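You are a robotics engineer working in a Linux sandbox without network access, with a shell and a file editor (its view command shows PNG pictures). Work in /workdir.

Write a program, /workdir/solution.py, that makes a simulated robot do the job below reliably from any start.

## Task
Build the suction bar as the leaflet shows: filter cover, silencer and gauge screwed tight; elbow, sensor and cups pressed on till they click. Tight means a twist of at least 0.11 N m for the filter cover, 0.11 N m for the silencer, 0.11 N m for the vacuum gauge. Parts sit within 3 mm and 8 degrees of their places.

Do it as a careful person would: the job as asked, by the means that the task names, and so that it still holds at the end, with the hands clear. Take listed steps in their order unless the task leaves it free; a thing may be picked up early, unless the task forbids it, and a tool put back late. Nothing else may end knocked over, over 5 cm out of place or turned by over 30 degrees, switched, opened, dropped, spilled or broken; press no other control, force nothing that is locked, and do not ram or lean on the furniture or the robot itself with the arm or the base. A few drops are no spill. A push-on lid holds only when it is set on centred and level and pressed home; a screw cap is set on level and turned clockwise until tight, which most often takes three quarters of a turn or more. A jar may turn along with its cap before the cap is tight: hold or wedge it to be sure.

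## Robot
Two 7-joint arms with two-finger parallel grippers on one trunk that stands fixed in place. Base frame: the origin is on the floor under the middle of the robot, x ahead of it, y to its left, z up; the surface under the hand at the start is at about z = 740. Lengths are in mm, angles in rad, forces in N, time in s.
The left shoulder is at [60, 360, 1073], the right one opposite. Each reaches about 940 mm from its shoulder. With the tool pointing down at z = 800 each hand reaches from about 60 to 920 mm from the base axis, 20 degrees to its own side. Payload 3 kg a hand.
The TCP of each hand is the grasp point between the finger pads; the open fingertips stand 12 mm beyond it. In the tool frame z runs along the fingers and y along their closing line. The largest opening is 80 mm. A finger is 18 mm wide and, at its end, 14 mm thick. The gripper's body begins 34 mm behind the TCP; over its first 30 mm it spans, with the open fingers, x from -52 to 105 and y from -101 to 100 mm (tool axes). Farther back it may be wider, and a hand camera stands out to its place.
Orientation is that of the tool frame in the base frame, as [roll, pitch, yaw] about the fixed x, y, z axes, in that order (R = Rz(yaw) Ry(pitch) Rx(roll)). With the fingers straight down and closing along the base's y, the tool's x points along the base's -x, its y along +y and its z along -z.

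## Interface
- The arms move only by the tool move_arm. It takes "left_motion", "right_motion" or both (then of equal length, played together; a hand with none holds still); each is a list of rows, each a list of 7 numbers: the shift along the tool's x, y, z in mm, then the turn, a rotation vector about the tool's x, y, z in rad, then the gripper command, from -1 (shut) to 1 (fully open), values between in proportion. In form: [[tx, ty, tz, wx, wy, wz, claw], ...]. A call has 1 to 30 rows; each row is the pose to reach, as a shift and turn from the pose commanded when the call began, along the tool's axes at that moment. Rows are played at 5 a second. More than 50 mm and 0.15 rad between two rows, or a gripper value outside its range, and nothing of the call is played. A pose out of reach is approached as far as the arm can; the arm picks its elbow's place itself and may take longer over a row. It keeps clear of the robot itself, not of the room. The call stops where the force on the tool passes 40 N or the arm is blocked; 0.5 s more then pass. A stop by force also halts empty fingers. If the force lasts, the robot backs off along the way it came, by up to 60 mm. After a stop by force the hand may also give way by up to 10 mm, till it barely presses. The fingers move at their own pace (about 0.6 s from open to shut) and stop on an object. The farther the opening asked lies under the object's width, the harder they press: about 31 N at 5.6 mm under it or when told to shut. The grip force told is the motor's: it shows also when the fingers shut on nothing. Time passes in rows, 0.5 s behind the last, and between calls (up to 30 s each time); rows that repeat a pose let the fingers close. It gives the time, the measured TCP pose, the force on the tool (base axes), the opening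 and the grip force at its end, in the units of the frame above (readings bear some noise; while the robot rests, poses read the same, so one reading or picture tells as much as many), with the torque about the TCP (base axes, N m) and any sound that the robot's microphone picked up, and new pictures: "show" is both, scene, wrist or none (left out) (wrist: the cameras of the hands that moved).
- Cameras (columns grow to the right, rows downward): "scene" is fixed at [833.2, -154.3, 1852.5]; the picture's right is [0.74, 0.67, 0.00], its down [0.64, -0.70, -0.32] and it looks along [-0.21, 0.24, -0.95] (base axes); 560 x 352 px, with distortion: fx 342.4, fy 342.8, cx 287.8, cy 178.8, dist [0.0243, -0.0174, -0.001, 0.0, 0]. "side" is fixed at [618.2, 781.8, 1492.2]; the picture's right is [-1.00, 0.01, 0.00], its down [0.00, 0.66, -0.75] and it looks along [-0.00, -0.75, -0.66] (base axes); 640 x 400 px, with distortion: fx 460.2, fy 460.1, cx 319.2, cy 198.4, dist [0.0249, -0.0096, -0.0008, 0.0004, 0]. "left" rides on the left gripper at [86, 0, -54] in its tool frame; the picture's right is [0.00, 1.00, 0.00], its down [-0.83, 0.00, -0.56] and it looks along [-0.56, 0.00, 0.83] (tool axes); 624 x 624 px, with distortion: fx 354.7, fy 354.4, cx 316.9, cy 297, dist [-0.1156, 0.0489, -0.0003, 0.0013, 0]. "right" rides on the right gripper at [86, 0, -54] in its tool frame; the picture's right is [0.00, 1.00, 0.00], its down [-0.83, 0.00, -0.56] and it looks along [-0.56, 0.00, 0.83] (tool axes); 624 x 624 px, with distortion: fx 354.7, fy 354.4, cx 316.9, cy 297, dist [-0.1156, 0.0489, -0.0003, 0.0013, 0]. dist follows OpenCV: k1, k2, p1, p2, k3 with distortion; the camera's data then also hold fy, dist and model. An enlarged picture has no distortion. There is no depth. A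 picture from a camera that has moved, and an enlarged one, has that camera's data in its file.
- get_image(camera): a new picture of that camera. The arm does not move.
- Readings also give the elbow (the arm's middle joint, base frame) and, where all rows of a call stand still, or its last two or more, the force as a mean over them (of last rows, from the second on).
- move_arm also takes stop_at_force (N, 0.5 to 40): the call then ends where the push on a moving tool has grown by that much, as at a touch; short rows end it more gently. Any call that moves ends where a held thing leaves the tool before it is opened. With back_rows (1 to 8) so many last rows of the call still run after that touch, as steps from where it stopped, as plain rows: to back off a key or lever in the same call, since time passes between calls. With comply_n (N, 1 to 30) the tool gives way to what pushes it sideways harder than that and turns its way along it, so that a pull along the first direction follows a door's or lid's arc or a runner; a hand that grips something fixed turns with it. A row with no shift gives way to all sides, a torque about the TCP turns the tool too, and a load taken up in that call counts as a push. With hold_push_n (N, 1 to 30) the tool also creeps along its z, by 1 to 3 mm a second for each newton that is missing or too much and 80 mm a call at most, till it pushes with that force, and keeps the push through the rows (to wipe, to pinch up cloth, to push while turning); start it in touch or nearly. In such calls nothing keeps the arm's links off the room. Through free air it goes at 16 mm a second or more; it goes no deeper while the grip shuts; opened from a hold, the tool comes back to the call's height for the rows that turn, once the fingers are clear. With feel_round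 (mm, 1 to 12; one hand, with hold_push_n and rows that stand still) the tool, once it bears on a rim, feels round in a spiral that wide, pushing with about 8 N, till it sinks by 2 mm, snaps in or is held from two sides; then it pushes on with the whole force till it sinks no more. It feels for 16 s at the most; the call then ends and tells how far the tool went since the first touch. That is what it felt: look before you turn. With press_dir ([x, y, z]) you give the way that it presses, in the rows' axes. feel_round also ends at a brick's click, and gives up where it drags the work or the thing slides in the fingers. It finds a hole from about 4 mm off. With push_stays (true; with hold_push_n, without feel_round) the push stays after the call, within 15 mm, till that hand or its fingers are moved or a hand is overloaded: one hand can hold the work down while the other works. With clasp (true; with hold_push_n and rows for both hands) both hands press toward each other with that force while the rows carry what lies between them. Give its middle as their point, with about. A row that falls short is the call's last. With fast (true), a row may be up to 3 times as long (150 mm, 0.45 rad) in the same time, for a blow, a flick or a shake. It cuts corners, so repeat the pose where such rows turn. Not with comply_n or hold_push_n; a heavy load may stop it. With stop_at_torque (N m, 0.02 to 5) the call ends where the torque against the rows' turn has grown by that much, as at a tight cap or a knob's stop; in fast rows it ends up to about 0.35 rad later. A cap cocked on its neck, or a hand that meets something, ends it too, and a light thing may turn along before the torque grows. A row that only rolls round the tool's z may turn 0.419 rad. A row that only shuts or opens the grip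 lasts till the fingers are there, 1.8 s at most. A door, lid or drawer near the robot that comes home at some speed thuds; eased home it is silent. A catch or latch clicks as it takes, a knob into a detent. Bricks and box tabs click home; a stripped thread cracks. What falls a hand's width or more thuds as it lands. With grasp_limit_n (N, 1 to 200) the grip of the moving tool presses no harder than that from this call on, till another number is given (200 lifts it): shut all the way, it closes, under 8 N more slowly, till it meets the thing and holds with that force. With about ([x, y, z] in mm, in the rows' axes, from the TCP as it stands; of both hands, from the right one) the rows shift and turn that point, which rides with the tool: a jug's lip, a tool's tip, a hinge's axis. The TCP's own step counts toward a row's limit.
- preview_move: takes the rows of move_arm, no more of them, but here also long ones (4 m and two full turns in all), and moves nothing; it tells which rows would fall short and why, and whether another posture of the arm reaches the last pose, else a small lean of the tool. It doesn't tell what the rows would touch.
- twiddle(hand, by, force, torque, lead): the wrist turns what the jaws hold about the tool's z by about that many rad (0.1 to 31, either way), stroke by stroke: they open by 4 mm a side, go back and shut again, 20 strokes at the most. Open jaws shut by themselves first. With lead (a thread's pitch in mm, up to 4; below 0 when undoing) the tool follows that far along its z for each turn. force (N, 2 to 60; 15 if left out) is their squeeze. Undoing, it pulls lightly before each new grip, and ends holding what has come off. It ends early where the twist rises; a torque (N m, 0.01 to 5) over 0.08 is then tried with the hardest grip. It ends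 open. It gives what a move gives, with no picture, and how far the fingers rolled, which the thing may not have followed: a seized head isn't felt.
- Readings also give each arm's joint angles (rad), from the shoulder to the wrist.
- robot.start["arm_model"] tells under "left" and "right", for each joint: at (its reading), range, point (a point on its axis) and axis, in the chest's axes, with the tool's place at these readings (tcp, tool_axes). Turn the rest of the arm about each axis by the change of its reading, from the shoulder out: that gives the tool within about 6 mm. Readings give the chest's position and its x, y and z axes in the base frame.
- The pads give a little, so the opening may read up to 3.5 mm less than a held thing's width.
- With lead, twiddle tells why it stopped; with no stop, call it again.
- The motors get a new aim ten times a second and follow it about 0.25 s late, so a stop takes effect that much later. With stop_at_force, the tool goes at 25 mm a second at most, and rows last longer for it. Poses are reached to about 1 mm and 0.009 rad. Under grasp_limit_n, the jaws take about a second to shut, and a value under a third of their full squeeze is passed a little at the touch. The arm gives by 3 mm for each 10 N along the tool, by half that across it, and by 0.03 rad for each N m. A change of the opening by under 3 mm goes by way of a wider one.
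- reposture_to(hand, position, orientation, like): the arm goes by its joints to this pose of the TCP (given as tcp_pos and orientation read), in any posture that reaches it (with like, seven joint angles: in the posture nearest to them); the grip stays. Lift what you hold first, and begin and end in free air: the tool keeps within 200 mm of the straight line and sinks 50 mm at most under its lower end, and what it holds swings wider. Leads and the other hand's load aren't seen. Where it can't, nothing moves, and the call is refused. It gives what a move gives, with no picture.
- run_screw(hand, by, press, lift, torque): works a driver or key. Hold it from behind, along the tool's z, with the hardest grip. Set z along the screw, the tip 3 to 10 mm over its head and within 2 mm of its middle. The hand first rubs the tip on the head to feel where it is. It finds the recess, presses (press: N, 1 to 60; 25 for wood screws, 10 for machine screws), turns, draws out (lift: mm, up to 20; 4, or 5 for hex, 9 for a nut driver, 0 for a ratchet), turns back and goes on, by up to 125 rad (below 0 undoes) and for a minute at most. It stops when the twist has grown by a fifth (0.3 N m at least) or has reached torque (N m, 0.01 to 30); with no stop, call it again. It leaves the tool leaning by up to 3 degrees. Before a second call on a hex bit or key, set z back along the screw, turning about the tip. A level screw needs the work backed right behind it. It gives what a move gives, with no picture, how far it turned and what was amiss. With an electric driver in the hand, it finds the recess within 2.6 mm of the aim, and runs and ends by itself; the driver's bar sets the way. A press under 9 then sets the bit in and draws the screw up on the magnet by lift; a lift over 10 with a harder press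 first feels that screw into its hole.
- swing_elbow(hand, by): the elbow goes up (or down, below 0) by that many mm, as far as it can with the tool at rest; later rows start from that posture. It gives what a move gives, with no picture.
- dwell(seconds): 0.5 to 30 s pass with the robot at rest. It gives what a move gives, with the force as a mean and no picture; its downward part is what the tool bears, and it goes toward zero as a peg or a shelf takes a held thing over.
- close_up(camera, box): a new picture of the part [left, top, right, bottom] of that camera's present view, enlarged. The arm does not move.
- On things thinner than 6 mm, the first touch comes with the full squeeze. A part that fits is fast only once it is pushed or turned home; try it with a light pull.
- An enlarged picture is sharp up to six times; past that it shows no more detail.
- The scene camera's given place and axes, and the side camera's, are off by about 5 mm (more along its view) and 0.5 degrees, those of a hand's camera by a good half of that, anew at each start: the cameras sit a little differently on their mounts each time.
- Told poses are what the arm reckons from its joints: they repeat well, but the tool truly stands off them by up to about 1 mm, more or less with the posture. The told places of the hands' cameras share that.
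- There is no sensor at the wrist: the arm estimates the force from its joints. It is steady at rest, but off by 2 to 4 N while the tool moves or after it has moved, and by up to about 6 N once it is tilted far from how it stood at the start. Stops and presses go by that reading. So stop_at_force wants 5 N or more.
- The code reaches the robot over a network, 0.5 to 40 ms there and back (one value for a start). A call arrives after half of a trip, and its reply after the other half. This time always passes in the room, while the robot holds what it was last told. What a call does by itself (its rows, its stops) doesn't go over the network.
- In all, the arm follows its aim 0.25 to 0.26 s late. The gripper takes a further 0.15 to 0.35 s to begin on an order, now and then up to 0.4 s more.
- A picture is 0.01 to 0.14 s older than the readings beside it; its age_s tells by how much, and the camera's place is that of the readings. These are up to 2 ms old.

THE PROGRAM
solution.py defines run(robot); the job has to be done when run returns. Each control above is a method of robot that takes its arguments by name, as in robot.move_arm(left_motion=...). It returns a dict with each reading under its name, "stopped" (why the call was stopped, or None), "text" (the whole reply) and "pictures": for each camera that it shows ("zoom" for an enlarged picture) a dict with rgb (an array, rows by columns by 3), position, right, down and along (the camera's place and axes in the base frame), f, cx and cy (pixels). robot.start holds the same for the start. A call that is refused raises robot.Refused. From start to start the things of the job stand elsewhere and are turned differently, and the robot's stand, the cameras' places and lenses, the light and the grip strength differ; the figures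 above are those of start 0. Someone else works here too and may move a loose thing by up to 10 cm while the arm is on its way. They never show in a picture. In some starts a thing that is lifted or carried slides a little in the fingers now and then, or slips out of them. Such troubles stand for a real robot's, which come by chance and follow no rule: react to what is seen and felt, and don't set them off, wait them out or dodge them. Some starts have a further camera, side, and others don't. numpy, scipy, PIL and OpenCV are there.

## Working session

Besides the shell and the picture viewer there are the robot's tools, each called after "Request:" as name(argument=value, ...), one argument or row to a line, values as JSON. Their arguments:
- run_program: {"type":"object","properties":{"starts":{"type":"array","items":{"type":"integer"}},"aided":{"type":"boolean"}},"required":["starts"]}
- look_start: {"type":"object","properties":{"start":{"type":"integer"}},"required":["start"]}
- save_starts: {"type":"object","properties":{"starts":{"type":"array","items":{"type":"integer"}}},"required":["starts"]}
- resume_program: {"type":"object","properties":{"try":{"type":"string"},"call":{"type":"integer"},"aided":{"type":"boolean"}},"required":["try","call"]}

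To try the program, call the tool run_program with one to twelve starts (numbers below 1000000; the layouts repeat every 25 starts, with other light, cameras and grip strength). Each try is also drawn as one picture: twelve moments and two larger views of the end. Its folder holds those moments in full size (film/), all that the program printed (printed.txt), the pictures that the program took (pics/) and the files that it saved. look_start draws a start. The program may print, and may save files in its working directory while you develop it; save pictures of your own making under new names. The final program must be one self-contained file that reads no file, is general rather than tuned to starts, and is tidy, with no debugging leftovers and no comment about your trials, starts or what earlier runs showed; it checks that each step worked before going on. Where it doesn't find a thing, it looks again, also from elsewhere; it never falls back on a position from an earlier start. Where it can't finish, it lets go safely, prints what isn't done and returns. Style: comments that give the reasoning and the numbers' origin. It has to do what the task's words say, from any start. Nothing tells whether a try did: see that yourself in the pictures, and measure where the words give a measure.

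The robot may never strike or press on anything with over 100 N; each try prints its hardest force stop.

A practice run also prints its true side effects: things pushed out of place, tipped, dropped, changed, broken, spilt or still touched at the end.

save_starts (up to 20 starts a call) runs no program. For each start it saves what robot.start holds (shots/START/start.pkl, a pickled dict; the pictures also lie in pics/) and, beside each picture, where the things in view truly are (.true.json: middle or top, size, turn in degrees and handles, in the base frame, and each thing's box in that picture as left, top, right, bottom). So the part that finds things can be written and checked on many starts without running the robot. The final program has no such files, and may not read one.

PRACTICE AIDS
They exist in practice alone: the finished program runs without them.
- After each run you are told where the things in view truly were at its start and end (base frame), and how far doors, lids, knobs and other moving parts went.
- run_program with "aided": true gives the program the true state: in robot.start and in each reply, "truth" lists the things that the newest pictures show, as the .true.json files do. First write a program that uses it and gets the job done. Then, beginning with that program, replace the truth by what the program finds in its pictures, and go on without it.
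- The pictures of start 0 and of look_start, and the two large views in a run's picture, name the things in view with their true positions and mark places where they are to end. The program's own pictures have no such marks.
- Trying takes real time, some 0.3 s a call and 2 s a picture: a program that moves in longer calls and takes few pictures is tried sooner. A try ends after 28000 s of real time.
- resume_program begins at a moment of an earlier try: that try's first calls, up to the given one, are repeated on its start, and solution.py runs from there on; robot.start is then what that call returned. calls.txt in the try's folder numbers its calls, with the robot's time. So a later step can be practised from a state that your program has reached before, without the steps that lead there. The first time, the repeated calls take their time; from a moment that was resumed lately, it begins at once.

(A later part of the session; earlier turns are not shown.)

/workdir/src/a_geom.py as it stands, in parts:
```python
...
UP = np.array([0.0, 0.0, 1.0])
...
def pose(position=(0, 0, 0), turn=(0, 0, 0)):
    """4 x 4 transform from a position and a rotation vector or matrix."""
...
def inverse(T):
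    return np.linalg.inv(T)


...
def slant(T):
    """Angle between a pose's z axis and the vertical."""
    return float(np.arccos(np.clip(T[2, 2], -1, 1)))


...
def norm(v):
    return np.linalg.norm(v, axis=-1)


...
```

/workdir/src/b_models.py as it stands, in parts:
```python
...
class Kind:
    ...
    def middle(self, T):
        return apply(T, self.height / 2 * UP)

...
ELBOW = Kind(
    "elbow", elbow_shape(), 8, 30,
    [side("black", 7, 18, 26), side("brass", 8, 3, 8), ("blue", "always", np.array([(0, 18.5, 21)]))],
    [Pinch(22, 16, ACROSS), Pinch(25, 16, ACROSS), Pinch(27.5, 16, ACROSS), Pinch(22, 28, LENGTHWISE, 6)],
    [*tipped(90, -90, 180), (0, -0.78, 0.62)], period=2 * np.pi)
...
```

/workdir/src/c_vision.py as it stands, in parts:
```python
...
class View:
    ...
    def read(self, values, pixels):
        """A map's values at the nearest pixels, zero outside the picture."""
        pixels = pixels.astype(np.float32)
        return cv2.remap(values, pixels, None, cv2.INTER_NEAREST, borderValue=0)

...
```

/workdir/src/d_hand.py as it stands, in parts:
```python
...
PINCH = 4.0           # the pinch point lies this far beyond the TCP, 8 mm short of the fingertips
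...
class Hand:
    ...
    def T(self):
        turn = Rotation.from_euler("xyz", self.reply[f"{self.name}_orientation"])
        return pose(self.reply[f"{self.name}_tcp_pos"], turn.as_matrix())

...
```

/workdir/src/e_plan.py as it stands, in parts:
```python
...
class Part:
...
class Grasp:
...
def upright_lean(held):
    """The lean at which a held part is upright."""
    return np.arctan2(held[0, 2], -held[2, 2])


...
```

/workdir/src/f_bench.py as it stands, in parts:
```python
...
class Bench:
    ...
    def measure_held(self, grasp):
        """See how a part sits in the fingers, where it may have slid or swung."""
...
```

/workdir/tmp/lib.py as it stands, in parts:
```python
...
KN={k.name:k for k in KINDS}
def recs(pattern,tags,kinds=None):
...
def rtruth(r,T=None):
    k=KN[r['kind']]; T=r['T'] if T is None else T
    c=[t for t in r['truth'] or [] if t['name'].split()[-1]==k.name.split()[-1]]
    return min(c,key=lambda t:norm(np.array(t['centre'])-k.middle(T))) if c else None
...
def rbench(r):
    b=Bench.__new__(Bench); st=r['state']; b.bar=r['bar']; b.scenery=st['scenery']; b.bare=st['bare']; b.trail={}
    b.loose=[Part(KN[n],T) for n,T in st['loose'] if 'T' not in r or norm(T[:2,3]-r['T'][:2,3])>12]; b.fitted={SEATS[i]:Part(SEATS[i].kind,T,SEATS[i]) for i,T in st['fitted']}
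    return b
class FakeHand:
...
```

```bash
cd /workdir && cat src/g_job.py; cat tmp/dev.py; cat tmp/ed.py; cat tmp/lg.sh
```

```text
# ------------------------------------------------------------------- the job

HOVER = 10.0   # a held part waits this far over its seat while both are measured
TOUCH = 10.0   # N; well over the 2 to 4 N by which the force reading drifts in a move
PRESS = 25.0   # N; the pads begin to slide on a part at about this push
TWIST = 0.17   # N m; the 0.11 asked for, and more than the 0.05 by which the reading drifts in a turn
ATTEMPTS = 10  # for each part; setting it down for a better hold counts as one


class Job:
    """The steps of the work."""

    def __init__(self, robot):
        self.robot, self.bench = robot, Bench(robot)
        self.grasp = None  # from the moment a hand goes for a part till it has let go of it

    def check_hold(self):
        if not self.grasp.firm:
            raise Trouble(f"it is not in the fingers, which are {self.grasp.hand.width:.0f} mm apart")

    def pick(self, grasp, destination):
        """Go to a part, look where exactly it is, and grip it."""
        bench, hand, part = self.bench, grasp.hand, grasp.part
        # If anything goes amiss from here on, the part has to be looked for again.
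        bench.loose.remove(part)
        bench.trail[part.kind], self.grasp = [part.middle], grasp
        hand.opening = grasp.width + APPROACH
        bench.go(hand, raised(grasp.stance, 50))
        if part.seat is None:
            bench.relocate(hand, part)
            grasp = plan_grasp(hand, part, destination, bench.obstacles())
            if grasp is None:
                raise Trouble(f"the {hand.name} hand has no room to take it")
            self.grasp, hand.opening = grasp, grasp.width + APPROACH
        change = grasp.stance - hand.stance
        if norm(change[:2]) > 6 or norm(change[3:]) > 0.25:
            bench.go(hand, raised(grasp.stance, 50))
        top = apply(part.T, part.kind.shape.cloud)[:, 2].max()
        # Whether a fallen part lies on a tray is better felt than seen.
        doubt = 0 if part.upright else TRAY
        if (hand.move(raised(grasp.stance, top + 18 - grasp.stance[2]), pace=10)
                or hand.move(raised(grasp.stance, -doubt), stop_at_force=TOUCH)):
            if hand.stance[2] > grasp.stance[2] + doubt + 2.5:
                raise Trouble("the hand touched something on its way down")
            hand.move(raised(hand.stance, 1.5))
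        hand.jaws(0)
        self.check_hold()
        # The pads have drawn the part to the middle between them.
        held = inverse(hand.T) @ part.T
        grasp.held = pose((0, grasp.held[1, 3] - held[1, 3], 0)) @ held
        if part.seat is None:
            hand.move(raised(hand.stance, 25), pace=13)
            self.check_hold()
            if part.kind.stand and part.upright and part.T[2, 3] > bench.table + TRAY / 2:
                bench.scenery = np.vstack([bench.scenery, apply(part.T, part.kind.stand.cloud)])

    def carry(self, stance):
        grasp = self.grasp
        self.bench.trail[grasp.part.kind] = list(np.linspace(grasp.hand.stance[:3], stance[:3], 9))
        hanging = norm(apply(grasp.held, grasp.part.kind.shape.cloud) - PINCH * UP).max()
        self.bench.go(grasp.hand, stance, hanging)
        self.check_hold()

    def let_go(self):
        grasp, self.grasp = self.grasp, None
        hand = grasp.hand
        hand.jaws(max(grasp.width + PLAY, hand.opening or hand.width + PLAY), grasp_limit_n=200)
        hand.move(raised(hand.stance, 40), pace=15)

    def set_down(self, destination):
        """Put the held part on a free spot, to be taken again from there."""
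        bench, grasp = self.bench, self.grasp
        hand, kind = grasp.hand, grasp.part.kind
        bench.measure_held(grasp)
        choices = destination(grasp.held, hand.stance[4])
        _, stance = easiest(hand, choices, grasp.width + PLAY, bench.obstacles(), hand.stance)
        if stance is None:
            raise Trouble("there is no place to set it down")
        self.carry(raised(stance, TRAY + HOVER))
        hand.move(raised(stance, -4), pace=3, stop_at_force=0.7 * TOUCH)
        self.check_hold()
        bench.loose.append(Part(kind, grasp.carried))
        self.let_go()

    def set_on(self, seat):
        """Bring the held part over its seat, line it up by sight and lower it. Gives the seat as seen."""
        bench, grasp = self.bench, self.grasp
        hand, obstacles = grasp.hand, bench.obstacles()
        way, opening = seat.entry - seat.home, grasp.width + PLAY
        _, stance = easiest(hand, onto_seat(seat, bench.bar)(grasp.held, None), opening, obstacles, hand.stance)
        if stance is None:
            raise Trouble("as it sits in the fingers, it cannot be brought to its seat")
        if grasp.part.seat is seat:
            stance = hand.stance
        else:
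            if seat.joint == "screw":
                stance[3], _ = longest_stroke(hand, stance, opening, obstacles)
            self.carry(raised(stance, way + HOVER - seat.drop))
        for _ in range(3):
            home = bench.local_bar(grasp) @ pose((*seat.at, seat.home))
            bench.measure_held(grasp)
            stances = hand.unwound(placings(seat.kind, grasp.held, home, stance[3:4]))
            stance = stances[np.abs(stances[:, 3] - stance[3]).argmin()]
            if easiest(hand, [(0, [raised(stance, seat.drop + 2)])], opening, obstacles, stance)[1] is None:
                raise Trouble("it has moved too far in the fingers")
            height = min(way + 5, hand.stance[2] - stance[2]) if grasp.part.seat is seat else way + 5
            hand.move(raised(stance, height))
            # The arm gives 3 mm for each 10 N, so to press it aims beyond the place.
            end = {"slide": seat.drop, "screw": THREAD_TURNS * seat.lead - 1.5, "click": -5}[seat.joint]
            hand.move(raised(stance, min(end, height)), stop_at_force=TOUCH + 4)
            if seat.joint == "click" and not hand.clicked and hand.stance[2] - stance[2] < way - 3:
                hand.move(raised(stance, -10), pace=2, stop_at_force=PRESS)
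            self.check_hold()
            short = hand.stance[2] - stance[2]
            if {"slide": short < way - 8, "screw": short < end + 4.5,
                    "click": hand.clicked or short < 1.5}[seat.joint]:
                grasp.part.seat = seat
                return home
            grasp.part.seat = None
            hand.move(raised(stance, way + HOVER), pace=10)
            self.check_hold()
        raise Trouble("it does not go onto its seat")

    def screw(self, seat, home):
        """Turn the part that has been set on clockwise, stroke by stroke, till it is tight."""
        hand, opening = self.grasp.hand, self.grasp.width + PLAY
        whole, turned, stops = 2 * np.pi * THREAD_TURNS, 0.0, 0

        def on_thread(heading, turned):
            left = seat.lead * max(0, whole - turned) / (2 * np.pi)
            return np.array([*apply(home, (seat.kind.pinches[0].height + left) * UP), heading, 0])

        first, last = longest_stroke(hand, on_thread(0, whole), opening, self.bench.obstacles())
        hand.jaws(opening)
        hand.move(on_thread(first, 0))
        while turned < whole + 12:
            if hand.opening:
                # The pads slip at about 0.25 N m under 15 N, which spares the thread like a clutch.
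                hand.jaws(0, grasp_limit_n=15 if turned < whole + 4 else 22)
                self.check_hold()
            start, free = hand.stance[3], whole - 1.5 - turned
            if stops == 2:
                # After a stop the arm eases back a little, so the last turn is one without a stop.
                hand.roll_to(on_thread(start - 0.35, turned), pace=0.06)
                return
            if free > 0.3:  # fast while the thread is sure to run free
                end = max(last, start - free)
                hand.roll_to(raised(on_thread(end, turned + start - end), -0.7))
            else:
                stopped = hand.roll_to(on_thread(last, turned + start - last), pace=0.1, stop_at_torque=TWIST)
                stops = 0 if not stopped else stops + 1 if start - hand.stance[3] < 0.4 else 1
            turned += start - hand.stance[3]
            if "crack" in hand.heard:
                raise Trouble("its thread cracked")
            if hand.stance[3] - last < 0.6:
                hand.jaws(opening)
                if hand.roll_to(on_thread(first, turned)):
                    raise Trouble("the open hand touched something as it turned back")
        raise Trouble("it does not get tight")

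    def check_seat(self, hand, seat, fastened):
        """Look whether a seat's part is in its place; if it does not seem so, look again from the side."""
        bench = self.bench
        part = bench.inspect(hand, seat)
        if not bench.in_place(part):
            bench.gaze(hand, seat.kind.middle(bench.home(seat)), 170, turn=1.2)
            part = bench.inspect(hand, seat)
        if fastened and bench.in_place(part):
            bench.fitted[seat] = part
        elif part:
            bench.loose.append(part)

    def plan(self, parts, destination):
        grasps = [plan_grasp(hand, part, destination, self.bench.obstacles(part))
                  for part in parts for hand in self.bench.hands]
        # The nearer parts go first, as the farther seats need the lean that reaches the farther parts.
        return min(filter(None, grasps), key=lambda grasp: grasp.cost + grasp.stance[0] / 100, default=None)

    def attempt(self, seat, first):
        """Fit a part to a seat or, where no hold allows that, put it where one does."""
        bench, kind = self.bench, seat.kind
        if bench.missing(kind):
            bench.search(kind, fallen=not first)
        parts = [part for part in bench.loose if part.kind is kind]
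        # What is half on, or has fallen, comes first, as it may be in the way.
        parts = [part for part in parts if part.seat is seat] or [part for part in parts if not part.upright] or parts
        if not parts:
            raise Trouble("it is nowhere to be seen")
        destination = onto_seat(seat, bench.bar)
        grasp = self.plan(parts, destination)
        if grasp is None:
            destination = onto_spots(parts[0], bench.free_spots(parts[0]))
            grasp = self.plan(parts[:1], destination)
            if grasp is None:
                bench.loose.remove(parts[0])
                raise Trouble("no hand can take it where it lies")
            self.pick(grasp, destination)
            self.set_down(destination)
            return
        self.pick(grasp, destination)
        home = self.set_on(seat)
        if seat.joint == "screw":
            self.screw(seat, home)
        self.let_go()
        self.check_seat(grasp.hand, seat, fastened=True)
        if seat not in bench.fitted:
            raise Trouble("it is not seen in its place")

    def recover(self, seat):
        """After trouble: empty the hand without dropping anything, and see what is on the seat."""
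        bench, grasp = self.bench, self.grasp
        if grasp is None:
            return
        hand, part = grasp.hand, grasp.part
        if grasp.firm and part.seat is None:
            try:
                return self.set_down(onto_spots(part, bench.free_spots(part)))
            except Trouble:
                if grasp.firm:
                    hand.move(raised(hand.stance, bench.table - hand.stance[2]), stop_at_force=TOUCH)
        self.let_go()
        if norm(hand.stance[:2] - bench.home(seat)[:2, 3]) < 20:
            self.check_seat(hand, seat, fastened=seat.joint == "slide")

    def build(self):
        troubles = Trouble, self.robot.Refused
        try:
            self.bench.survey(height=230)
        except troubles as trouble:
            print(f"Looking again from higher up: {trouble}.")
            self.bench.survey(height=300)
        for seat in SEATS:
            for number in range(ATTEMPTS):
                try:
                    self.attempt(seat, first=number == 0)
                except troubles as trouble:
                    print(f"Trouble with the {seat.kind.name}: {trouble}.")
                    self.recover(seat)
                if seat in self.bench.fitted:
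                    break
            else:
                raise Trouble(f"the {seat.kind.name} could not be fitted, and the later steps build on it")

    def withdraw(self):
        if self.grasp:
            self.let_go()
        for hand in self.bench.hands:
            self.bench.park(hand)


def run(robot):
    job = Job(robot)
    for step in (job.build, job.withdraw):
        try:
            step()
        except (Trouble, robot.Refused) as trouble:
            print(f"Stopped: {trouble}.")
    undone = [seat.kind.name for seat in SEATS if seat not in job.bench.fitted]
    print(f"Not fitted: {', '.join(undone)}." if undone else "The suction bar is built.")


# ======================= development tail =======================
import pickle, time, sys, traceback, functools
np.set_printoptions(precision=1, suppress=True, linewidth=200)
_LOG = open('log.txt', 'w', buffering=1)
_S = dict(n=0, t=0.0, truth={}, k=0, view=None, fit=[], rec=[])
def _log(*a): print(f"[{_S['n']:3d} {_S['t']:6.1f}]", *a, file=_LOG)
class _Robot:
    def __init__(s, r): s._r = r; s.start = r.start; s.Refused = r.Refused; s._truth(r.start)
    def _truth(s, rep):
        tr = rep.get('truth')
        if not tr: return
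        _S['rawtruth'] = tr
    def __getattr__(s, name):
        f = getattr(s._r, name)
        def call(**kw):
            _S['n'] += 1
            rep = f(**kw); _S['t'] = rep.get('clock', _S['t']); s._truth(rep)
            if name == 'move_arm':
                h = 'left' if 'left_motion' in kw else 'right'
                o = {k: v for k, v in kw.items() if 'motion' not in k}
                _log('     mv', h[0], len(kw[h + '_motion']), np.array(rep[h + '_tcp_pos']), 'yaw %.2f' % rep[h + '_orientation'][2], 'F', np.array(rep[h + '_contact_force']), 'Mz', rep[h + '_moment'][2], 'w', rep[h + '_gripper_width'], rep[h + '_gripper_force'], o or '', 'STOP ' + rep['stopped'][:110] if rep['stopped'] else '', 'HEARD ' + str(rep['heard']) if rep.get('heard') else '')
            elif name not in ('get_image', 'close_up'): _log('    ', name, kw, rep['text'][:300].replace('\n', ' '))
            else: _S['pic'] = list(rep['pictures'].values())[0]
            return rep
        return call
def _overlay(view, items, text):
    im = np.clip(view.image, 0, 255).astype(np.uint8)[..., ::-1].copy()
    for k, (shape, T, others) in enumerate(items):
        _, px, _ = view.outline(shape, T, others, max(0.7, 7 / view.scale(T[:3, 3])))
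        for p in px: cv2.circle(im, tuple(int(round(x * 8)) for x in p), 9, [(0, 255, 0), (255, 0, 255)][k % 2], -1, cv2.LINE_AA, 3)
    cv2.putText(im, text, (3, 615), 0, 0.9, (0, 255, 255), 2)
    cv2.imwrite(f"o{_S['n']:03d}_{text.split()[0]}_{text.split()[1]}.jpg", im)
def _d(A, B):
    return np.r_[B[:3, 3] - A[:3, 3], np.degrees(rotvec(B @ inverse(A)))]
_fit = fit
def fit(views, shape, T, spread, others=(), *a, **k):
    R, q = _fit(views, shape, T, spread, others, *a, **k); _S['fit'].append((views[0], shape, T, R, q, others)); _S['fit'] = _S['fit'][-40:]; return R, q
_spot = spot_parts
def spot_parts(view, kind, *a, **k):
    t = time.process_time(); F = _spot(view, kind, *a, **k); _S['view'] = view; _S['found'] = F
    _log('   spot', kind.name, '%.1fs' % (time.process_time() - t), *['%.2f %s s%.0f' % (m, T[:3, 3], np.degrees(slant(T))) for m, T in F[:5] if m > .2]); return F
def _short(k): return k.name.split()[-1]
def _keep(tag, **kw): _S['rec'].append(dict(tag=tag, n=_S['n'], pic=_S.get('pic'), truth=_S.get('rawtruth'), **kw))
def _wrap(cls, name):
    def deco(g):
        f = getattr(cls, name)
        setattr(cls, name, lambda self, *a, **k: g(f, self, *a, **k))
    return deco
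def _true(kind, T):
    """truth minus estimate for the nearest thing of this kind"""
    c = [t for t in _S.get('rawtruth') or [] if _short(kind) in t['name']]
    if not c: return ''
    p = apply(T, kind.shape.cloud); m = kind.middle(T) + (6 * T[:3, 1] if kind is ELBOW else 0)
    t = min(c, key=lambda t: norm(np.array(t['centre']) - m)); d = np.array(t['centre']) - m
    return f"TRUE d {d} tilt {t.get('tilt')} vs {np.degrees(slant(T)):.0f}" if norm(d) < 25 else 'TRUE far'
@_wrap(Bench, 'survey')
def _(f, b, **k):
    f(b, **k); _log('BAR', b.bar[:3, 3], rotvec(b.bar)[2].round(4), 'scenery', len(b.scenery), 'missing', [k.name for k in KINDS if b.missing(k)], 'spots', *[s[1][:2] for s in b.free_spots(b.loose[-1])])
@_wrap(Job, 'attempt')
def _(f, job, seat, **k):
    _log('== SEAT', SEATS.index(seat), seat.kind.name); b = job.bench; _S['seat'] = SEATS.index(seat)
    _keep('state', seat=SEATS.index(seat), bar=b.bar, mounts=[h.mount for h in b.hands], scenery=b.scenery, bare=b.bare, loose=[(p.kind.name, p.T) for p in b.loose], fitted=[(SEATS.index(s), p.T) for s, p in b.fitted.items()])
    try: return f(job, seat, **k)
    except Trouble as e: _log('TROUBLE', e); raise
@_wrap(Bench, 'search')
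def _(f, b, kind, fallen):
    _log('  SEARCH', kind.name, fallen); f(b, kind, fallen); _log('  SEARCHED missing', b.missing(kind), *[f'{p.middle} s{np.degrees(slant(p.T)):.0f} {_true(kind, p.T)}' for p in b.loose if p.kind is kind])
@_wrap(Bench, 'take_stock')
def _(f, b, view, kinds, centre, radius, fallen):
    n = len(b.loose); f(b, view, kinds, centre, radius, fallen)
    if len(kinds) == 1:
        _overlay(view, [(p.kind.shape, p.T, ()) for p in b.loose[n:]], f'search {_short(kinds[0])}')
        _keep('search', kind=kinds[0].name, VT=view.T, screens=view.screens[0][1], centre=centre, bar=b.bar)
@_wrap(Bench, 'relocate')
def _(f, b, hand, part):
    T = part.T
    try: f(b, hand, part)
    finally:
        m = _S['found'][0][0] if _S['found'] else 0
        _log('  RELOC', _short(part.kind), '%.2f' % m, part.middle, _d(T, part.T), _true(part.kind, part.T))
        _overlay(_S['view'], [(part.kind.shape, part.T, b.screens(part.T[:3, 3], part))], f'reloc {_short(part.kind)} {m:.2f}')
        _keep('reloc', kind=part.kind.name, T0=T, T=part.T, mount=hand.mount, hand=hand.T, w=hand.width, bar=b.bar)
@_wrap(Job, 'pick')
def _(f, job, grasp, *a, **k):
    _log('  PLAN', grasp.hand.name, 'cost %.1f' % grasp.cost, grasp.stance[:3], np.degrees(grasp.stance[3:]), 'w', grasp.width, 'uplean %.0f' % np.degrees(upright_lean(grasp.held))); return f(job, grasp, *a, **k)
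@_wrap(Bench, 'measure_held')
def _(f, b, grasp):
    H = grasp.held; _S['fit'] = []; r = f(b, grasp); h = grasp.hand; part = grasp.part
    _log('  HELD', _short(part.kind), 'tool d', _d(H, grasp.held), 'q', *['%.2f' % x[4] for x in _S['fit']], 'free', _d(H, inverse(h.T) @ max(_S['fit'][1:], key=lambda x: x[4])[3]), _true(part.kind, grasp.carried))
    _overlay(_S['fit'][0][0], [(part.kind.shape, h.T @ grasp.held, ())], f"held {_short(part.kind)} {_S['fit'][0][4]:.2f}")
    _keep('held', kind=part.kind.name, T0=h.T @ H, T=h.T @ grasp.held, mount=h.mount, hand=h.T, w=h.width, bar=b.bar); return r
@_wrap(Bench, 'local_bar')
def _(f, b, *a):
    r = f(b, *a); v, sh, T, R, q, o = _S['fit'][-1]; p = pose((v.eye[0], v.eye[1], 790))
    _log('  LBAR q %.2f' % q, _d(p, R @ inverse(T) @ p)); _S['lbar'] = r; return r
@_wrap(Job, 'set_on')
def _(f, job, seat):
    r = f(job, seat); _log('  SET foot-home', job.grasp.carried[:3, 3] - r[:3, 3], np.degrees(job.grasp.hand.stance[3:])); return r
@_wrap(Job, 'set_down')
def _(f, job, d):
    g = job.grasp; f(job, d); p = job.bench.loose[-1]; _log('  DOWN', p.middle, 's%.0f' % np.degrees(slant(p.T)), np.degrees(g.hand.stance[3:]))
@_wrap(Bench, 'inspect')
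def _(f, b, hand, seat):
    _S['fit'] = []; part = f(b, hand, seat)
    v, sh, T, R, q, o = max(_S['fit'], key=lambda x: x[4] + 9 * (part is not None and x[3] is part.T))
    _log('  SEATED', _short(seat.kind), b.in_place(part), 'q %.2f' % q, _d(b.home(seat), R), 'all', *['%.2f' % x[4] for x in _S['fit']], _true(seat.kind, R)); _overlay(v, [(sh, R, o)], f'seated {_short(seat.kind)} {q:.2f}')
    _keep('seated', kind=seat.kind.name, seat=SEATS.index(seat), T=R, mount=hand.mount, hand=hand.T, w=hand.width, bar=b.bar, lbar=_S.get('lbar')); return part
_run = run
def run(robot):
    try: _run(_Robot(robot))
    except Exception: _log(traceback.format_exc()); print(traceback.format_exc()[-600:])
    pickle.dump(_S['rec'], open('rec.pkl', 'wb')); _log('END cpu', time.process_time())
def sub(f,a,b,c=1):
    f='/workdir/src/'+f if '/' not in f else f
    import glob
    f=glob.glob(f+'*')[0]
    s=open(f).read(); assert a in s,(f,a); open(f,'w').write(s.replace(a,b,c))
def between(f,a,b,new):
    """replace from the start of a up to (not including) b"""
    import glob
    f=glob.glob(('/workdir/src/'+f if '/' not in f else f)+'*')[0]
    s=open(f).read(); i=s.index(a); j=s.index(b,i+len(a)) if b else len(s); open(f,'w').write(s[:i]+new+s[j:])
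#!/bin/bash
# lg.sh run pattern [n]: compact log lines
grep -E "$2" /workdir/runs/$1/log.txt | sed -E 's/ +/ /g; s/\[ /[/g; s/^\[([0-9]+) [0-9.]+\]/\1/; s/-0\. /0 /g; s/\. / /g; s/; the commanded.*//' | cut -c1-${W:-200} | head -${3:-200}
```

```bash
cd /workdir && cat tmp/lib.py; cat tmp/b_reloc.py; cat tmp/dbg.py; ls tmp runs; ls runs/015_start1 | head -30; du -sh runs
```

```text
import glob,pickle,json,time,sys
for _f in sorted(glob.glob('/workdir/src/[a-z]_*.py')): exec(compile(open(_f).read(),_f,'exec'))
np.set_printoptions(precision=2,suppress=True,linewidth=170)
def truth(s):
    T={}
    for f in glob.glob(f'/workdir/shots/{s%25}/pics/*.true.json'):
        for t in json.load(open(f))['things']: T[(t['name'],tuple(t['centre']))]=t
    out=[]
    for t in T.values():
        n=t['name'].split()[-1]; c=np.array(t['centre'][:2]+[748.]); a=np.radians(t['yaw']); u=np.array([np.cos(a),np.sin(a),0])
        if n=='elbow': c=c+6*u
        out.append((n,c,a))
        if n=='cartridge': out+=[(m,c+60*(i+1)*u,a) for i,m in enumerate(['silencer','gauge','sensor'])]
    return out
def overlay(view,items,scale=1,text=''):
    im=np.clip(view.image,0,255).astype(np.uint8)[...,::-1].copy()
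    im=cv2.resize(im,None,fx=scale,fy=scale,interpolation=cv2.INTER_CUBIC)
    for k,(shape,T,*rest) in enumerate(items):
        _,px,_=view.outline(shape,T,rest[0] if rest else (),max(0.7,4/view.scale(T[:3,3])/scale))
        for p in (px+.5)*scale-.5: cv2.circle(im,tuple(int(round(x*8)) for x in p),6,[(0,255,0),(255,0,255),(0,255,255)][k%3],-1,cv2.LINE_AA,3)
    cv2.putText(im,text,(3,16),0,0.55,(0,255,255),1)
    return im
def montage(ims,cols,out='/workdir/tmp/a.png',sc=1):
    ims=[cv2.resize(i,None,fx=sc,fy=sc,interpolation=cv2.INTER_AREA) for i in ims]
    H=max(i.shape[0] for i in ims);W=max(i.shape[1] for i in ims)
    ims=[cv2.copyMakeBorder(i,0,H-i.shape[0],0,W-i.shape[1],0) for i in ims]
    while len(ims)%cols: ims.append(np.zeros_like(ims[0]))
    cv2.imwrite(out,np.vstack([np.hstack(ims[i:i+cols]) for i in range(0,len(ims),cols)]))
KN={k.name:k for k in KINDS}
def recs(pattern,tags,kinds=None):
    out=[]
    for f in sorted(glob.glob(f'/workdir/runs/{pattern}/rec.pkl')):
        st=None
        for r in pickle.load(open(f,'rb')):
            if r['tag']=='state': st=r
            if r['tag'] in tags and (kinds is None or r.get('kind','').split()[-1] in kinds):
                r['run']=f.split('/')[-2].replace('start',''); r['state']=st; out.append(r)
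    return out
def rview(r): return View(r['pic'],r['mount'],[(gripper_shape(r['w']),r['hand'])])
def rtruth(r,T=None):
    k=KN[r['kind']]; T=r['T'] if T is None else T
    c=[t for t in r['truth'] or [] if t['name'].split()[-1]==k.name.split()[-1]]
    return min(c,key=lambda t:norm(np.array(t['centre'])-k.middle(T))) if c else None
def rothers(r):
    st=r['state']; p=r['T'][:3,3]
    th=[(KN[n].shape,T) for n,T in st['loose'] if norm(T[:2,3]-p[:2])>12]+[(SEATS[i].kind.shape,T) for i,T in st['fitted']]
    return [(BAR,r['bar'])]+[(s,T) for s,T in th if norm(T[:2,3]-p[:2])<75]
def crop(im,view,point,mm,size=400,scale=1):
    c=(view.project(point)+.5)*scale; h=mm*view.scale(point)*scale
    M=np.array([[size/2/h,0,size/2-c[0]*size/2/h],[0,size/2/h,size/2-c[1]*size/2/h]])
    return cv2.warpAffine(im,M,(size,size),flags=cv2.INTER_LINEAR)
import functools
@functools.cache
def rwhite(run):
    run=run.replace('_','_start'); out={}
    for h in ('left','right'):
        f=sorted(glob.glob(f'/workdir/runs/{run}/pics/*_{h}.png'))
        f=[x for x in f if not x.split('/')[-1].startswith('000')][2]
        v=View.__new__(View); v.image=cv2.GaussianBlur(cv2.imread(f)[...,::-1].astype(np.float32),(0,0),.8); out[h]=v.table_colour()
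    return out
def rhand(r):
    if 'mount' in r: return 'right' if np.allclose(r['mount'],r['state']['mounts'][0]) else 'left'
    return 'left' if r['centre'][1]>0 else 'right'
def rview(r):
    w=r.get('white'); w=rwhite(r['run'])[rhand(r)] if w is None else w
    if r['tag']=='search':
        v=View(r['pic'],screens=[(gripper_shape(80),r['screens'])],white=w); v.T=r['VT']; return v
    return View(r['pic'],r['mount'],[(gripper_shape(r['w']),r['hand'])],w)
def rbench(r):
    b=Bench.__new__(Bench); st=r['state']; b.bar=r['bar']; b.scenery=st['scenery']; b.bare=st['bare']; b.trail={}
    b.loose=[Part(KN[n],T) for n,T in st['loose'] if 'T' not in r or norm(T[:2,3]-r['T'][:2,3])>12]; b.fitted={SEATS[i]:Part(SEATS[i].kind,T,SEATS[i]) for i,T in st['fitted']}
    return b
class FakeHand:
    def __init__(s,r): s.v=rview(r); s.T=r['hand']; s.width=r['w']
    def look_closely(s,*a): return s.v
exec(open('/workdir/tmp/lib.py').read())
import collections
S=collections.defaultdict(list); rng=np.random.default_rng(0)
for r in recs(sys.argv[1],('reloc',),sys.argv[2:] or None):
    k=KN[r['kind']]; v=rview(r); t=rtruth(r); b=rbench(r); m=k.middle(r['T'])+rng.uniform(-4,4,3)*(1,1,0); t0=time.time()
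    F=spot_parts(v,k,rests(k,slant(r['T0'])>.25),m,0,b.levels,b.screens(m))
    if not F: print('NONE',r['run'],r['n'],k.name); continue
    q,T=F[0]; d=(np.array(t['centre'])-6*T[:3,1]*(k is ELBOW) if t else k.middle(r['T']))-k.middle(T)
    S[k.name].append((q,norm(d),time.time()-t0,F[1][0] if len(F)>1 else 0))
    if q<.45 or norm(d)>2.8 or (k is SPRING and t['tilt']<5 and abs(wrap(t['yaw']-np.degrees(bearing(T[:3,0])),360))>45): print(r['run'],r['n'],k.name,'%.2f'%q,d,t and (t['yaw'],t['tilt']),np.degrees([bearing(T[:3,0]),slant(T)]))
for n,a in S.items(): a=np.array(a); print(n,len(a),'merit min %.2f med %.2f'%(a[:,0].min(),np.median(a[:,0])),'err med %.1f max %.1f'%(np.median(a[:,1]),a[:,1].max()),'t %.1f'%a[:,2].mean(),'second %.2f'%a[:,3].max())
exec(open('/workdir/tmp/lib.py').read())
R=[]
for a in sys.argv[1:]:
    run,n=a.split(':'); R+=[r for r in recs(run.replace('_','_start'),('reloc',)) if r['n']==int(n)]
_ex=examine
def examine(view,kind,T,others):
    m,T2=_ex(view,kind,T,others); z=np.zeros((1,3))
    print('   ',T[:3,3],'->',T2[:3,3],'yaw %.0f m %.2f col %.2f edge %.2f'%(np.degrees(bearing(T2[:3,0])),m,view.colour_match(kind,T2,z)[0],view.edge_match(kind.shape,T2,z,others,.3)[0])); return m,T2
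ims=[]
for r in R:
    k=KN[r['kind']]; v=rview(r); t=rtruth(r); b=rbench(r); print(r['n'],k.name,t and (t['centre'],t['yaw']),'white',v.white); m=k.middle(r['T'])
    F=spot_parts(v,k,rests(k,slant(r['T0'])>.25),m,0,b.levels,b.screens(m))
    ims.append(crop(overlay(v,[(k.shape,T,b.screens(m)) for _,T in F[:1]],2),v,m,max(k.radius,k.height/2)+5,400,2))
montage(ims,min(len(ims),3))
runs:
003_start0
004_start0
005_start0
006_start0
007_start0
008_start0
009_start0
010_start1
010_start13
010_start16
010_start22
010_start5
010_start9
011_start1
011_start13
011_start16
011_start22
012_start22
013_start22
014_start22
015_start1
015_start13
015_start16
015_start22

tmp:
a.png
b.png
b_reloc.py
ba.py
ba1.py
ba2.py
ba3.py
barpos.py
c.png
col.py
col2.py
dbg.py
dev.py
ed.py
exp1.py
exp2.py
f_job_old.py
g.py
geom_old.py
lay.py
lg.sh
lib.py
lib0.py
m0.png
m1.png
m2.png
mg.py
mont.py
mounts.pkl
o1.txt
o2.txt
refine.py
spr.py
survey0.py
t1.py
t10.py
t11.py
t12.py
t13.py
t2.py
t3.py
t4.py
t5.py
t6.py
t7.py
t8.py
t9.py
vis0.py
calls.txt
film
film.png
log.txt
o022_search_spring.jpg
o024_reloc_spring.jpg
o031_held_spring.jpg
o036_seated_spring.jpg
o038_reloc_spring.jpg
o045_held_spring.jpg
o050_seated_spring.jpg
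o052_reloc_spring.jpg
o059_held_spring.jpg
o064_seated_spring.jpg
o066_seated_spring.jpg
o068_reloc_spring.jpg
o075_held_spring.jpg
o080_seated_spring.jpg
o082_reloc_bush.jpg
o089_held_bush.jpg
o094_seated_bush.jpg
o096_reloc_bush.jpg
o103_held_bush.jpg
o108_seated_bush.jpg
o110_reloc_bush.jpg
o117_held_bush.jpg
o122_seated_bush.jpg
o124_reloc_bush.jpg
o131_held_bush.jpg
o136_seated_bush.jpg
1.3G	runs
```

```bash
cd /workdir && cat > tmp/b_held.py <<'EOF'
exec(open('/workdir/tmp/lib.py').read())
import collections,os
rng=np.random.default_rng(int(os.environ.get('SEED',0))); S=collections.defaultdict(list)
def held(r,T0):
    k=KN[r['kind']]; h=FakeHand(r); b=rbench(r); g=Grasp(h,Part(k,T0),None,r['w'],inverse(h.T)@T0,0)
    q=b.measure_held(g); return g.held,q
def desc(k,A,B):
    """foot shift in tool axes, swing"""
    return np.r_[B[:3,3]-A[:3,3],np.degrees(upright_lean(B)-upright_lean(A))]
if __name__=='__main__':
  for r in recs(sys.argv[1],('held',),sys.argv[2:] or None):
    k=KN[r['kind']]; H0=inverse(r['hand'])@r['T0']; t0=time.time(); H,q=held(r,r['T0']); dt=time.time()-t0; t=rtruth(r)
    d=desc(k,H0,H); T=r['hand']@H
    e=(np.array(t['centre'])-6*T[:3,1]*(k is ELBOW)-k.middle(T)) if t else np.zeros(3)
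    fr=pose(PINCH*UP); P=fr@pose((rng.uniform(-5,5),0,rng.uniform(-8,8)),(0,rng.uniform(-.25,.25),0))@inverse(fr)@H0
    H2,q2=held(r,r['hand']@P); d2=desc(k,H,H2)
    S[k.name].append((q or 0,norm(d[:3]),abs(d[3]),norm(d2[:3]),abs(d2[3]),dt,*d))
    if os.environ.get('ALL') or (q or 1)<.5 or norm(d[:3])>2 or abs(d[3])>2 or norm(d2[:3])>1.5 or abs(d2[3])>2.5:
        print(r['run'],r['n'],k.name,'q %.2f %.2f'%(q or 0,q2 or 0),'d',d.round(1),'pert',d2.round(1),'true',e.round(1),t and t['tilt'],'%.0f'%np.degrees(slant(T)))
  for n,a in S.items(): a=np.array(a); print('%-18s'%n,len(a),'q min %.2f'%a[:,0].min(),'med',np.median(a[:,:6],0),'max',a[:,1:5].max(0).round(1),'mean d',a[:,6:].mean(0).round(1))
EOF
python tmp/b_held.py '015*' 2>&1 | tail -60
```

```text
015_1 45 spring q 0.00 0.00 d [-0.2 -0.5  1.9 -5.1] pert [ 0.1  0.   2.1 -6.7] true [0.2 0.1 1.5] 1 5
015_1 59 spring q 0.00 0.00 d [-0.1 -0.1  0.3  0.4] pert [ 2.6  0.3  2.2 -3.1] true [ 2.5 -0.3  0. ] 0 1
015_1 75 spring q 0.00 0.00 d [0.6 0.2 0.4 0.2] pert [-0.6  0.4 -0.3 14.4] true [ 0.5 -0.4 -0.2] 0 0
015_1 159 ejector cartridge q 0.00 0.00 d [ 0.8 -0.5 -8.5  0.2] pert [-0.  0.  0. -0.] true [-0.1 -0.6 -0.2] 0 0
015_13 73 spring q 0.00 0.00 d [ 2.7  0.6 -1.   0.6] pert [ 0.  -0.   0.   0.2] true [-0.4  0.6 -3.2] 1 0
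015_13 143 filter q 0.00 0.00 d [-0.5  1.1 -0.7  0.5] pert [-6.  -0.4  2.1  3.9] true [0.7 0.5 0.9] 2 0
015_13 172 filter cover q 0.00 0.00 d [ 2.   0.1 -0.5  0. ] pert [-1.4  0.2  2.8 -2.1] true [2.1 0.9 0.5] 0 1
015_13 182 filter cover q 0.00 0.00 d [ 1.6 -0.   0.6 -3.9] pert [ 0.4  0.  -1.2  1.2] true [2.  1.4 0. ] 4 4
015_13 247 silencer q 0.00 0.00 d [ 2.8  0.9 -0.1  0.1] pert [-1.5 -0.4  0.6  0.7] true [0. 0. 0.] None 0
015_16 59 spring q 0.00 0.00 d [-0.6  0.5  0.9 -9.1] pert [-8.6 -0.5  5.7 21. ] true [-4.   1.5  0.4] 0 9
015_16 64 spring q 0.00 0.00 d [-0.9  0.3  0.1  1.4] pert [-1.8 -0.3  0.8 -3.6] true [-5.7  2.3  1. ] 6 1
015_16 69 spring q 0.00 0.00 d [-4.2 -0.5  1.8  9.6] pert [  1.8   0.2  -1.7 -11.9] true [-6.9  4.   1.2] 6 10
015_16 73 spring q 0.00 0.00 d [-0.7 -0.2 -0.2  2.2] pert [-1.4  0.   0.9  3.7] true [-5.7  2.6  1.6] 7 2
015_16 100 spring q 0.00 0.00 d [-0.4 -1.2 -0.7  1. ] pert [-4.5  1.1 -2.7  9.7] true [-1.4  0.6 -0.3] 0 1
015_16 156 bush q 0.00 0.00 d [ 0.3 -1.1 -0.8  0.2] pert [-3.6 -0.  -0.9  9.3] true [-1.4 -0.1 -1. ] 0 1
015_16 199 filter cover q 0.00 0.00 d [-1.5 -0.2 -2.4  0.8] pert [-1.  -0.1  2.1 -1.6] true [ 0.3  1.1 -0.5] 0 1
015_16 407 cup q 0.00 0.00 d [ 6.8  0.7 -4.9  0.3] pert [ 0.2  0.   0.2 -0.6] true [-0.3  0.3 -0. ] 2 2
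015_22 36 spring q 0.00 0.00 d [-0.4 -0.   0.1  0.3] pert [-0.3  0.2  6.2 -1.8] true [-1.2  0.5  0.7] 1 1
015_22 37 spring q 0.00 0.00 d [-0.1  0.  -0.1  0.2] pert [ 1.2  0.2 -4.9 -0.8] true [-5.9  1.   4.8] 1 14
015_22 51 spring q 0.00 0.00 d [-4.2  0.2  4.2 -1.2] pert [ 1.1  0.2 -0.2 -6.5] true [-6.6 -1.3  4. ] 0 1
015_22 56 spring q 0.00 0.00 d [-8.3  0.1  2.8 12.1] pert [ 0.1 -0.  -0.5  2.4] true [-13.2  -2.2   5.4] 20 12
015_22 70 spring q 0.00 0.00 d [-2.7  0.4  4.1 -7.1] pert [-1.  -0.1  0.3  3.4] true [-6.8 -2.7  4.2] 1 7
015_22 84 spring q 0.00 0.00 d [-0.3  1.4 -0.  -0. ] pert [-1.9 -0.2  3.6 -8. ] true [-0.6 -1.   0.3] 1 1
015_22 98 spring q 0.00 0.00 d [ 0.2 -0.2 -0.4 -1. ] pert [-11.8   0.8   7.   -2.6] true [ 1.3 -0.6  0.4] 0 1
015_22 230 ejector cartridge q 0.00 0.00 d [-0.7  0.9  4.3 -3.5] pert [ 2.8  0.  -3.6  3. ] true [-5.3  2.6  4.2] 1 4
015_22 235 ejector cartridge q 0.00 0.00 d [ 6.  -0.3 -2.5 -7.9] pert [ 0.  0. -0.  0.] true [-1.7  0.2 -0.1] 8 8
015_22 395 sensor q 0.00 0.00 d [ 0.3 -1.   0.3  0.2] pert [ 1.6  0.3 -2.   2. ] true [0. 0. 0.] None 1
015_22 422 sensor q 0.00 0.00 d [-0.3 -1.   0.4  0.2] pert [ 1.8  0.4 -2.4  2.3] true [0. 0. 0.] None 0
spring             25 q min 0.00 med [0.   0.98 0.63 1.15 2.42 0.36] max [ 8.7 12.1 13.7 21. ] mean d [-0.8  0.   0.6  0.2]
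bush               16 q min 0.00 med [0.   1.14 0.12 0.15 0.01 0.23] max [1.7 0.4 3.7 9.3] mean d [ 0.6  0.1 -0.3  0.1]
filter             4 q min 0.00 med [0.   1.66 0.23 0.13 0.02 0.23] max [1.9 0.5 6.4 3.9] mean d [-0.   0.3 -1.4  0.2]
ejector cartridge  7 q min 0.00 med [0.   0.86 0.09 0.06 0.06 0.25] max [8.6 7.9 4.6 3. ] mean d [ 0.9  0.1 -1.1 -1.6]
filter cover       6 q min 0.00 med [0.   1.83 0.42 1.19 1.02 0.29] max [2.8 3.9 3.1 2.1] mean d [ 0.9  0.  -0.5 -0.8]
silencer           4 q min 0.00 med [0.   1.47 0.16 0.2  0.07 0.28] max [2.9 0.2 1.7 0.7] mean d [ 0.9  0.5 -0.3  0.1]
gauge              3 q min 0.00 med [0.   1.58 0.13 0.   0.   0.35] max [1.6 0.2 0.  0. ] mean d [1.  0.4 0.3 0.1]
sensor             10 q min 0.00 med [0.   0.64 0.11 0.02 0.01 0.26] max [1.1 0.5 3.  2.3] mean d [-0.1 -0.2 -0.   0.1]
elbow              3 q min 0.00 med [0.   0.61 0.3  0.05 0.07 0.27] max [1.1 0.7 0.2 0.2] mean d [-0.3  0.2 -0.3  0.4]
cup                15 q min 0.00 med [0.   0.86 0.14 0.02 0.01 0.39] max [8.4 0.3 0.3 0.6] mean d [ 0.6  0.  -0.3  0. ]
```

```bash
cd /workdir && cat tmp/mg.py; python tmp/mg.py tmp/a.png 3 0.7 0 runs/015_start13/o2*_reloc_silencer.jpg runs/015_start13/o247_held_silencer.jpg runs/015_start1/o*_held_silencer.jpg runs/015_start1/o031_held_spring.jpg runs/015_start1/o059_held_spring.jpg runs/015_start1/o089_held_bush.jpg; W=170 tmp/lg.sh 015_start13 '^\[2(3[6-9]|4|5[0-5])'
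```

```text
import sys,cv2,numpy as np,os
# usage: mg.py out cols scale rot files...
out,cols,sc,rot=sys.argv[1],int(sys.argv[2]),float(sys.argv[3]),int(sys.argv[4])
ims=[]
for f in sys.argv[5:]:
    im=cv2.imread(f)
    if rot: im=im[::-1,::-1].copy()
    im=cv2.resize(im,None,fx=sc,fy=sc,interpolation=cv2.INTER_AREA if sc<1 else cv2.INTER_CUBIC)
    cv2.putText(im,os.path.basename(f)[:-4],(3,14),0,0.45,(0,255,255),1)
    ims.append(im)
H=max(i.shape[0] for i in ims);W=max(i.shape[1] for i in ims)
ims=[cv2.copyMakeBorder(i,0,H-i.shape[0],0,W-i.shape[1],0) for i in ims]
while len(ims)%cols: ims.append(np.zeros_like(ims[0]))
cv2.imwrite(out,np.vstack([np.hstack(ims[i:i+cols]) for i in range(0,len(ims),cols)]))
236 mv l 1 [787 131 806.4] yaw 1.77 F [1.9 -1.9 3.6] Mz -0.11 w 42.2 0.1 {'grasp_limit_n': 200} 
237 mv l 3 [785.2 129.4 846.5] yaw 1.76 F [1.6 -0.6 0 ] Mz -0.24 w 42.2 0.0 
238 SEATED cover True q 0.95 [-0.7 0.6 0.5 -0.2 -0.1 -1.4] all 0.95 0.42 TRUE d [0.6 -0.3 0.5] tilt 0 vs 0
238 == SEAT 11 silencer
238 PLAN left cost 1.0 [661.5 -116.4 776 ] [-100 0.] w 30 uplean 0
239 mv l 11 [661.4 -116 831.8] yaw 1.39 F [1.7 -0.5 1.5] Mz -0.03 w 44.5 0.1 
240 spot silencer 0.3s 0.74 [661.1 -118.4 748 ] s0
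240 RELOC silencer 0.74 [661.1 -118.4 767 ] [-0.4 -2 0 0 -0.1 -3.4] 
241 mv l 3 [660.8 -118 808.1] yaw 1.22 F [1.2 -1.2 1.4] Mz 0.08 w 44.5 0.1 
242 mv l 1 [660.9 -118.1 779.3] yaw 1.23 F [0.7 -2.7 2.5] Mz 0.04 w 44.5 0.0 {'stop_at_force': 10.0} 
243 mv l 1 [660.6 -118.3 778.9] yaw 1.23 F [1.3 -2.4 1.4] Mz 0.0 w 29.1 34.9 
244 mv l 2 [659.9 -118.2 802.8] yaw 1.23 F [0.8 -3.1 1.3] Mz -0.05 w 29.1 34.8 
245 mv l 29 [787.2 49.5 847 ] yaw -1.84 F [1.4 0.2 0.1] Mz 0.06 w 29.1 35.1 
246 LBAR q 0.78 [-1.1 -0.9 -0.5 0 0.2 0 ]
247 HELD silencer tool d [-0.5 0.4 4.9 0.4 3.8 -2.3] q 0.31 0.48 0.41 0.46 free [-0.5 0.4 4.9 0.4 3.8 -2.3] 
248 mv l 1 [786.7 46.5 846.6] yaw -1.84 F [1.4 -3.4 1.2] Mz 0.1 w 29.1 34.7 
249 mv l 1 [786.2 45.3 818.1] yaw -1.84 F [-1.4 -0.3 5.1] Mz 0.16 w 29.1 34.7 {'stop_at_force': 14.0} 
249 SET foot-home [-0.4 -0.7 5 ] [74.8 -3.4]
250 mv l 1 [786.3 45.6 816.1] yaw -1.84 F [0.3 -0.4 1.1] Mz 0.08 w 37.1 0.1 
251 mv l 1 [786.7 48.4 813.7] yaw -1.84 F [0.9 -1.8 0.7] Mz 0.1 w 37.1 0.1 
252 mv l 1 [786.9 48.3 814 ] yaw -1.84 F [0.9 -2.7 1 ] Mz 0.16 w 10.6 14.2 {'grasp_limit_n': 15} 
252 TROUBLE it is not in the fingers, which are 11 mm apart
253 mv l 1 [786.8 48.3 814 ] yaw -1.84 F [0.5 -2.5 1.1] Mz 0.18 w 36.8 0.0 {'grasp_limit_n': 200} 
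254 mv l 3 [786.7 47.7 853.4] yaw -1.84 F [1.1 -1.5 0 ] Mz 0.0 w 36.8 0.1 
255 SEATED silencer False q 0.19 [-0.1 0 13.7 0.4 -0.1 0.1] all 0.10 0.19 
```

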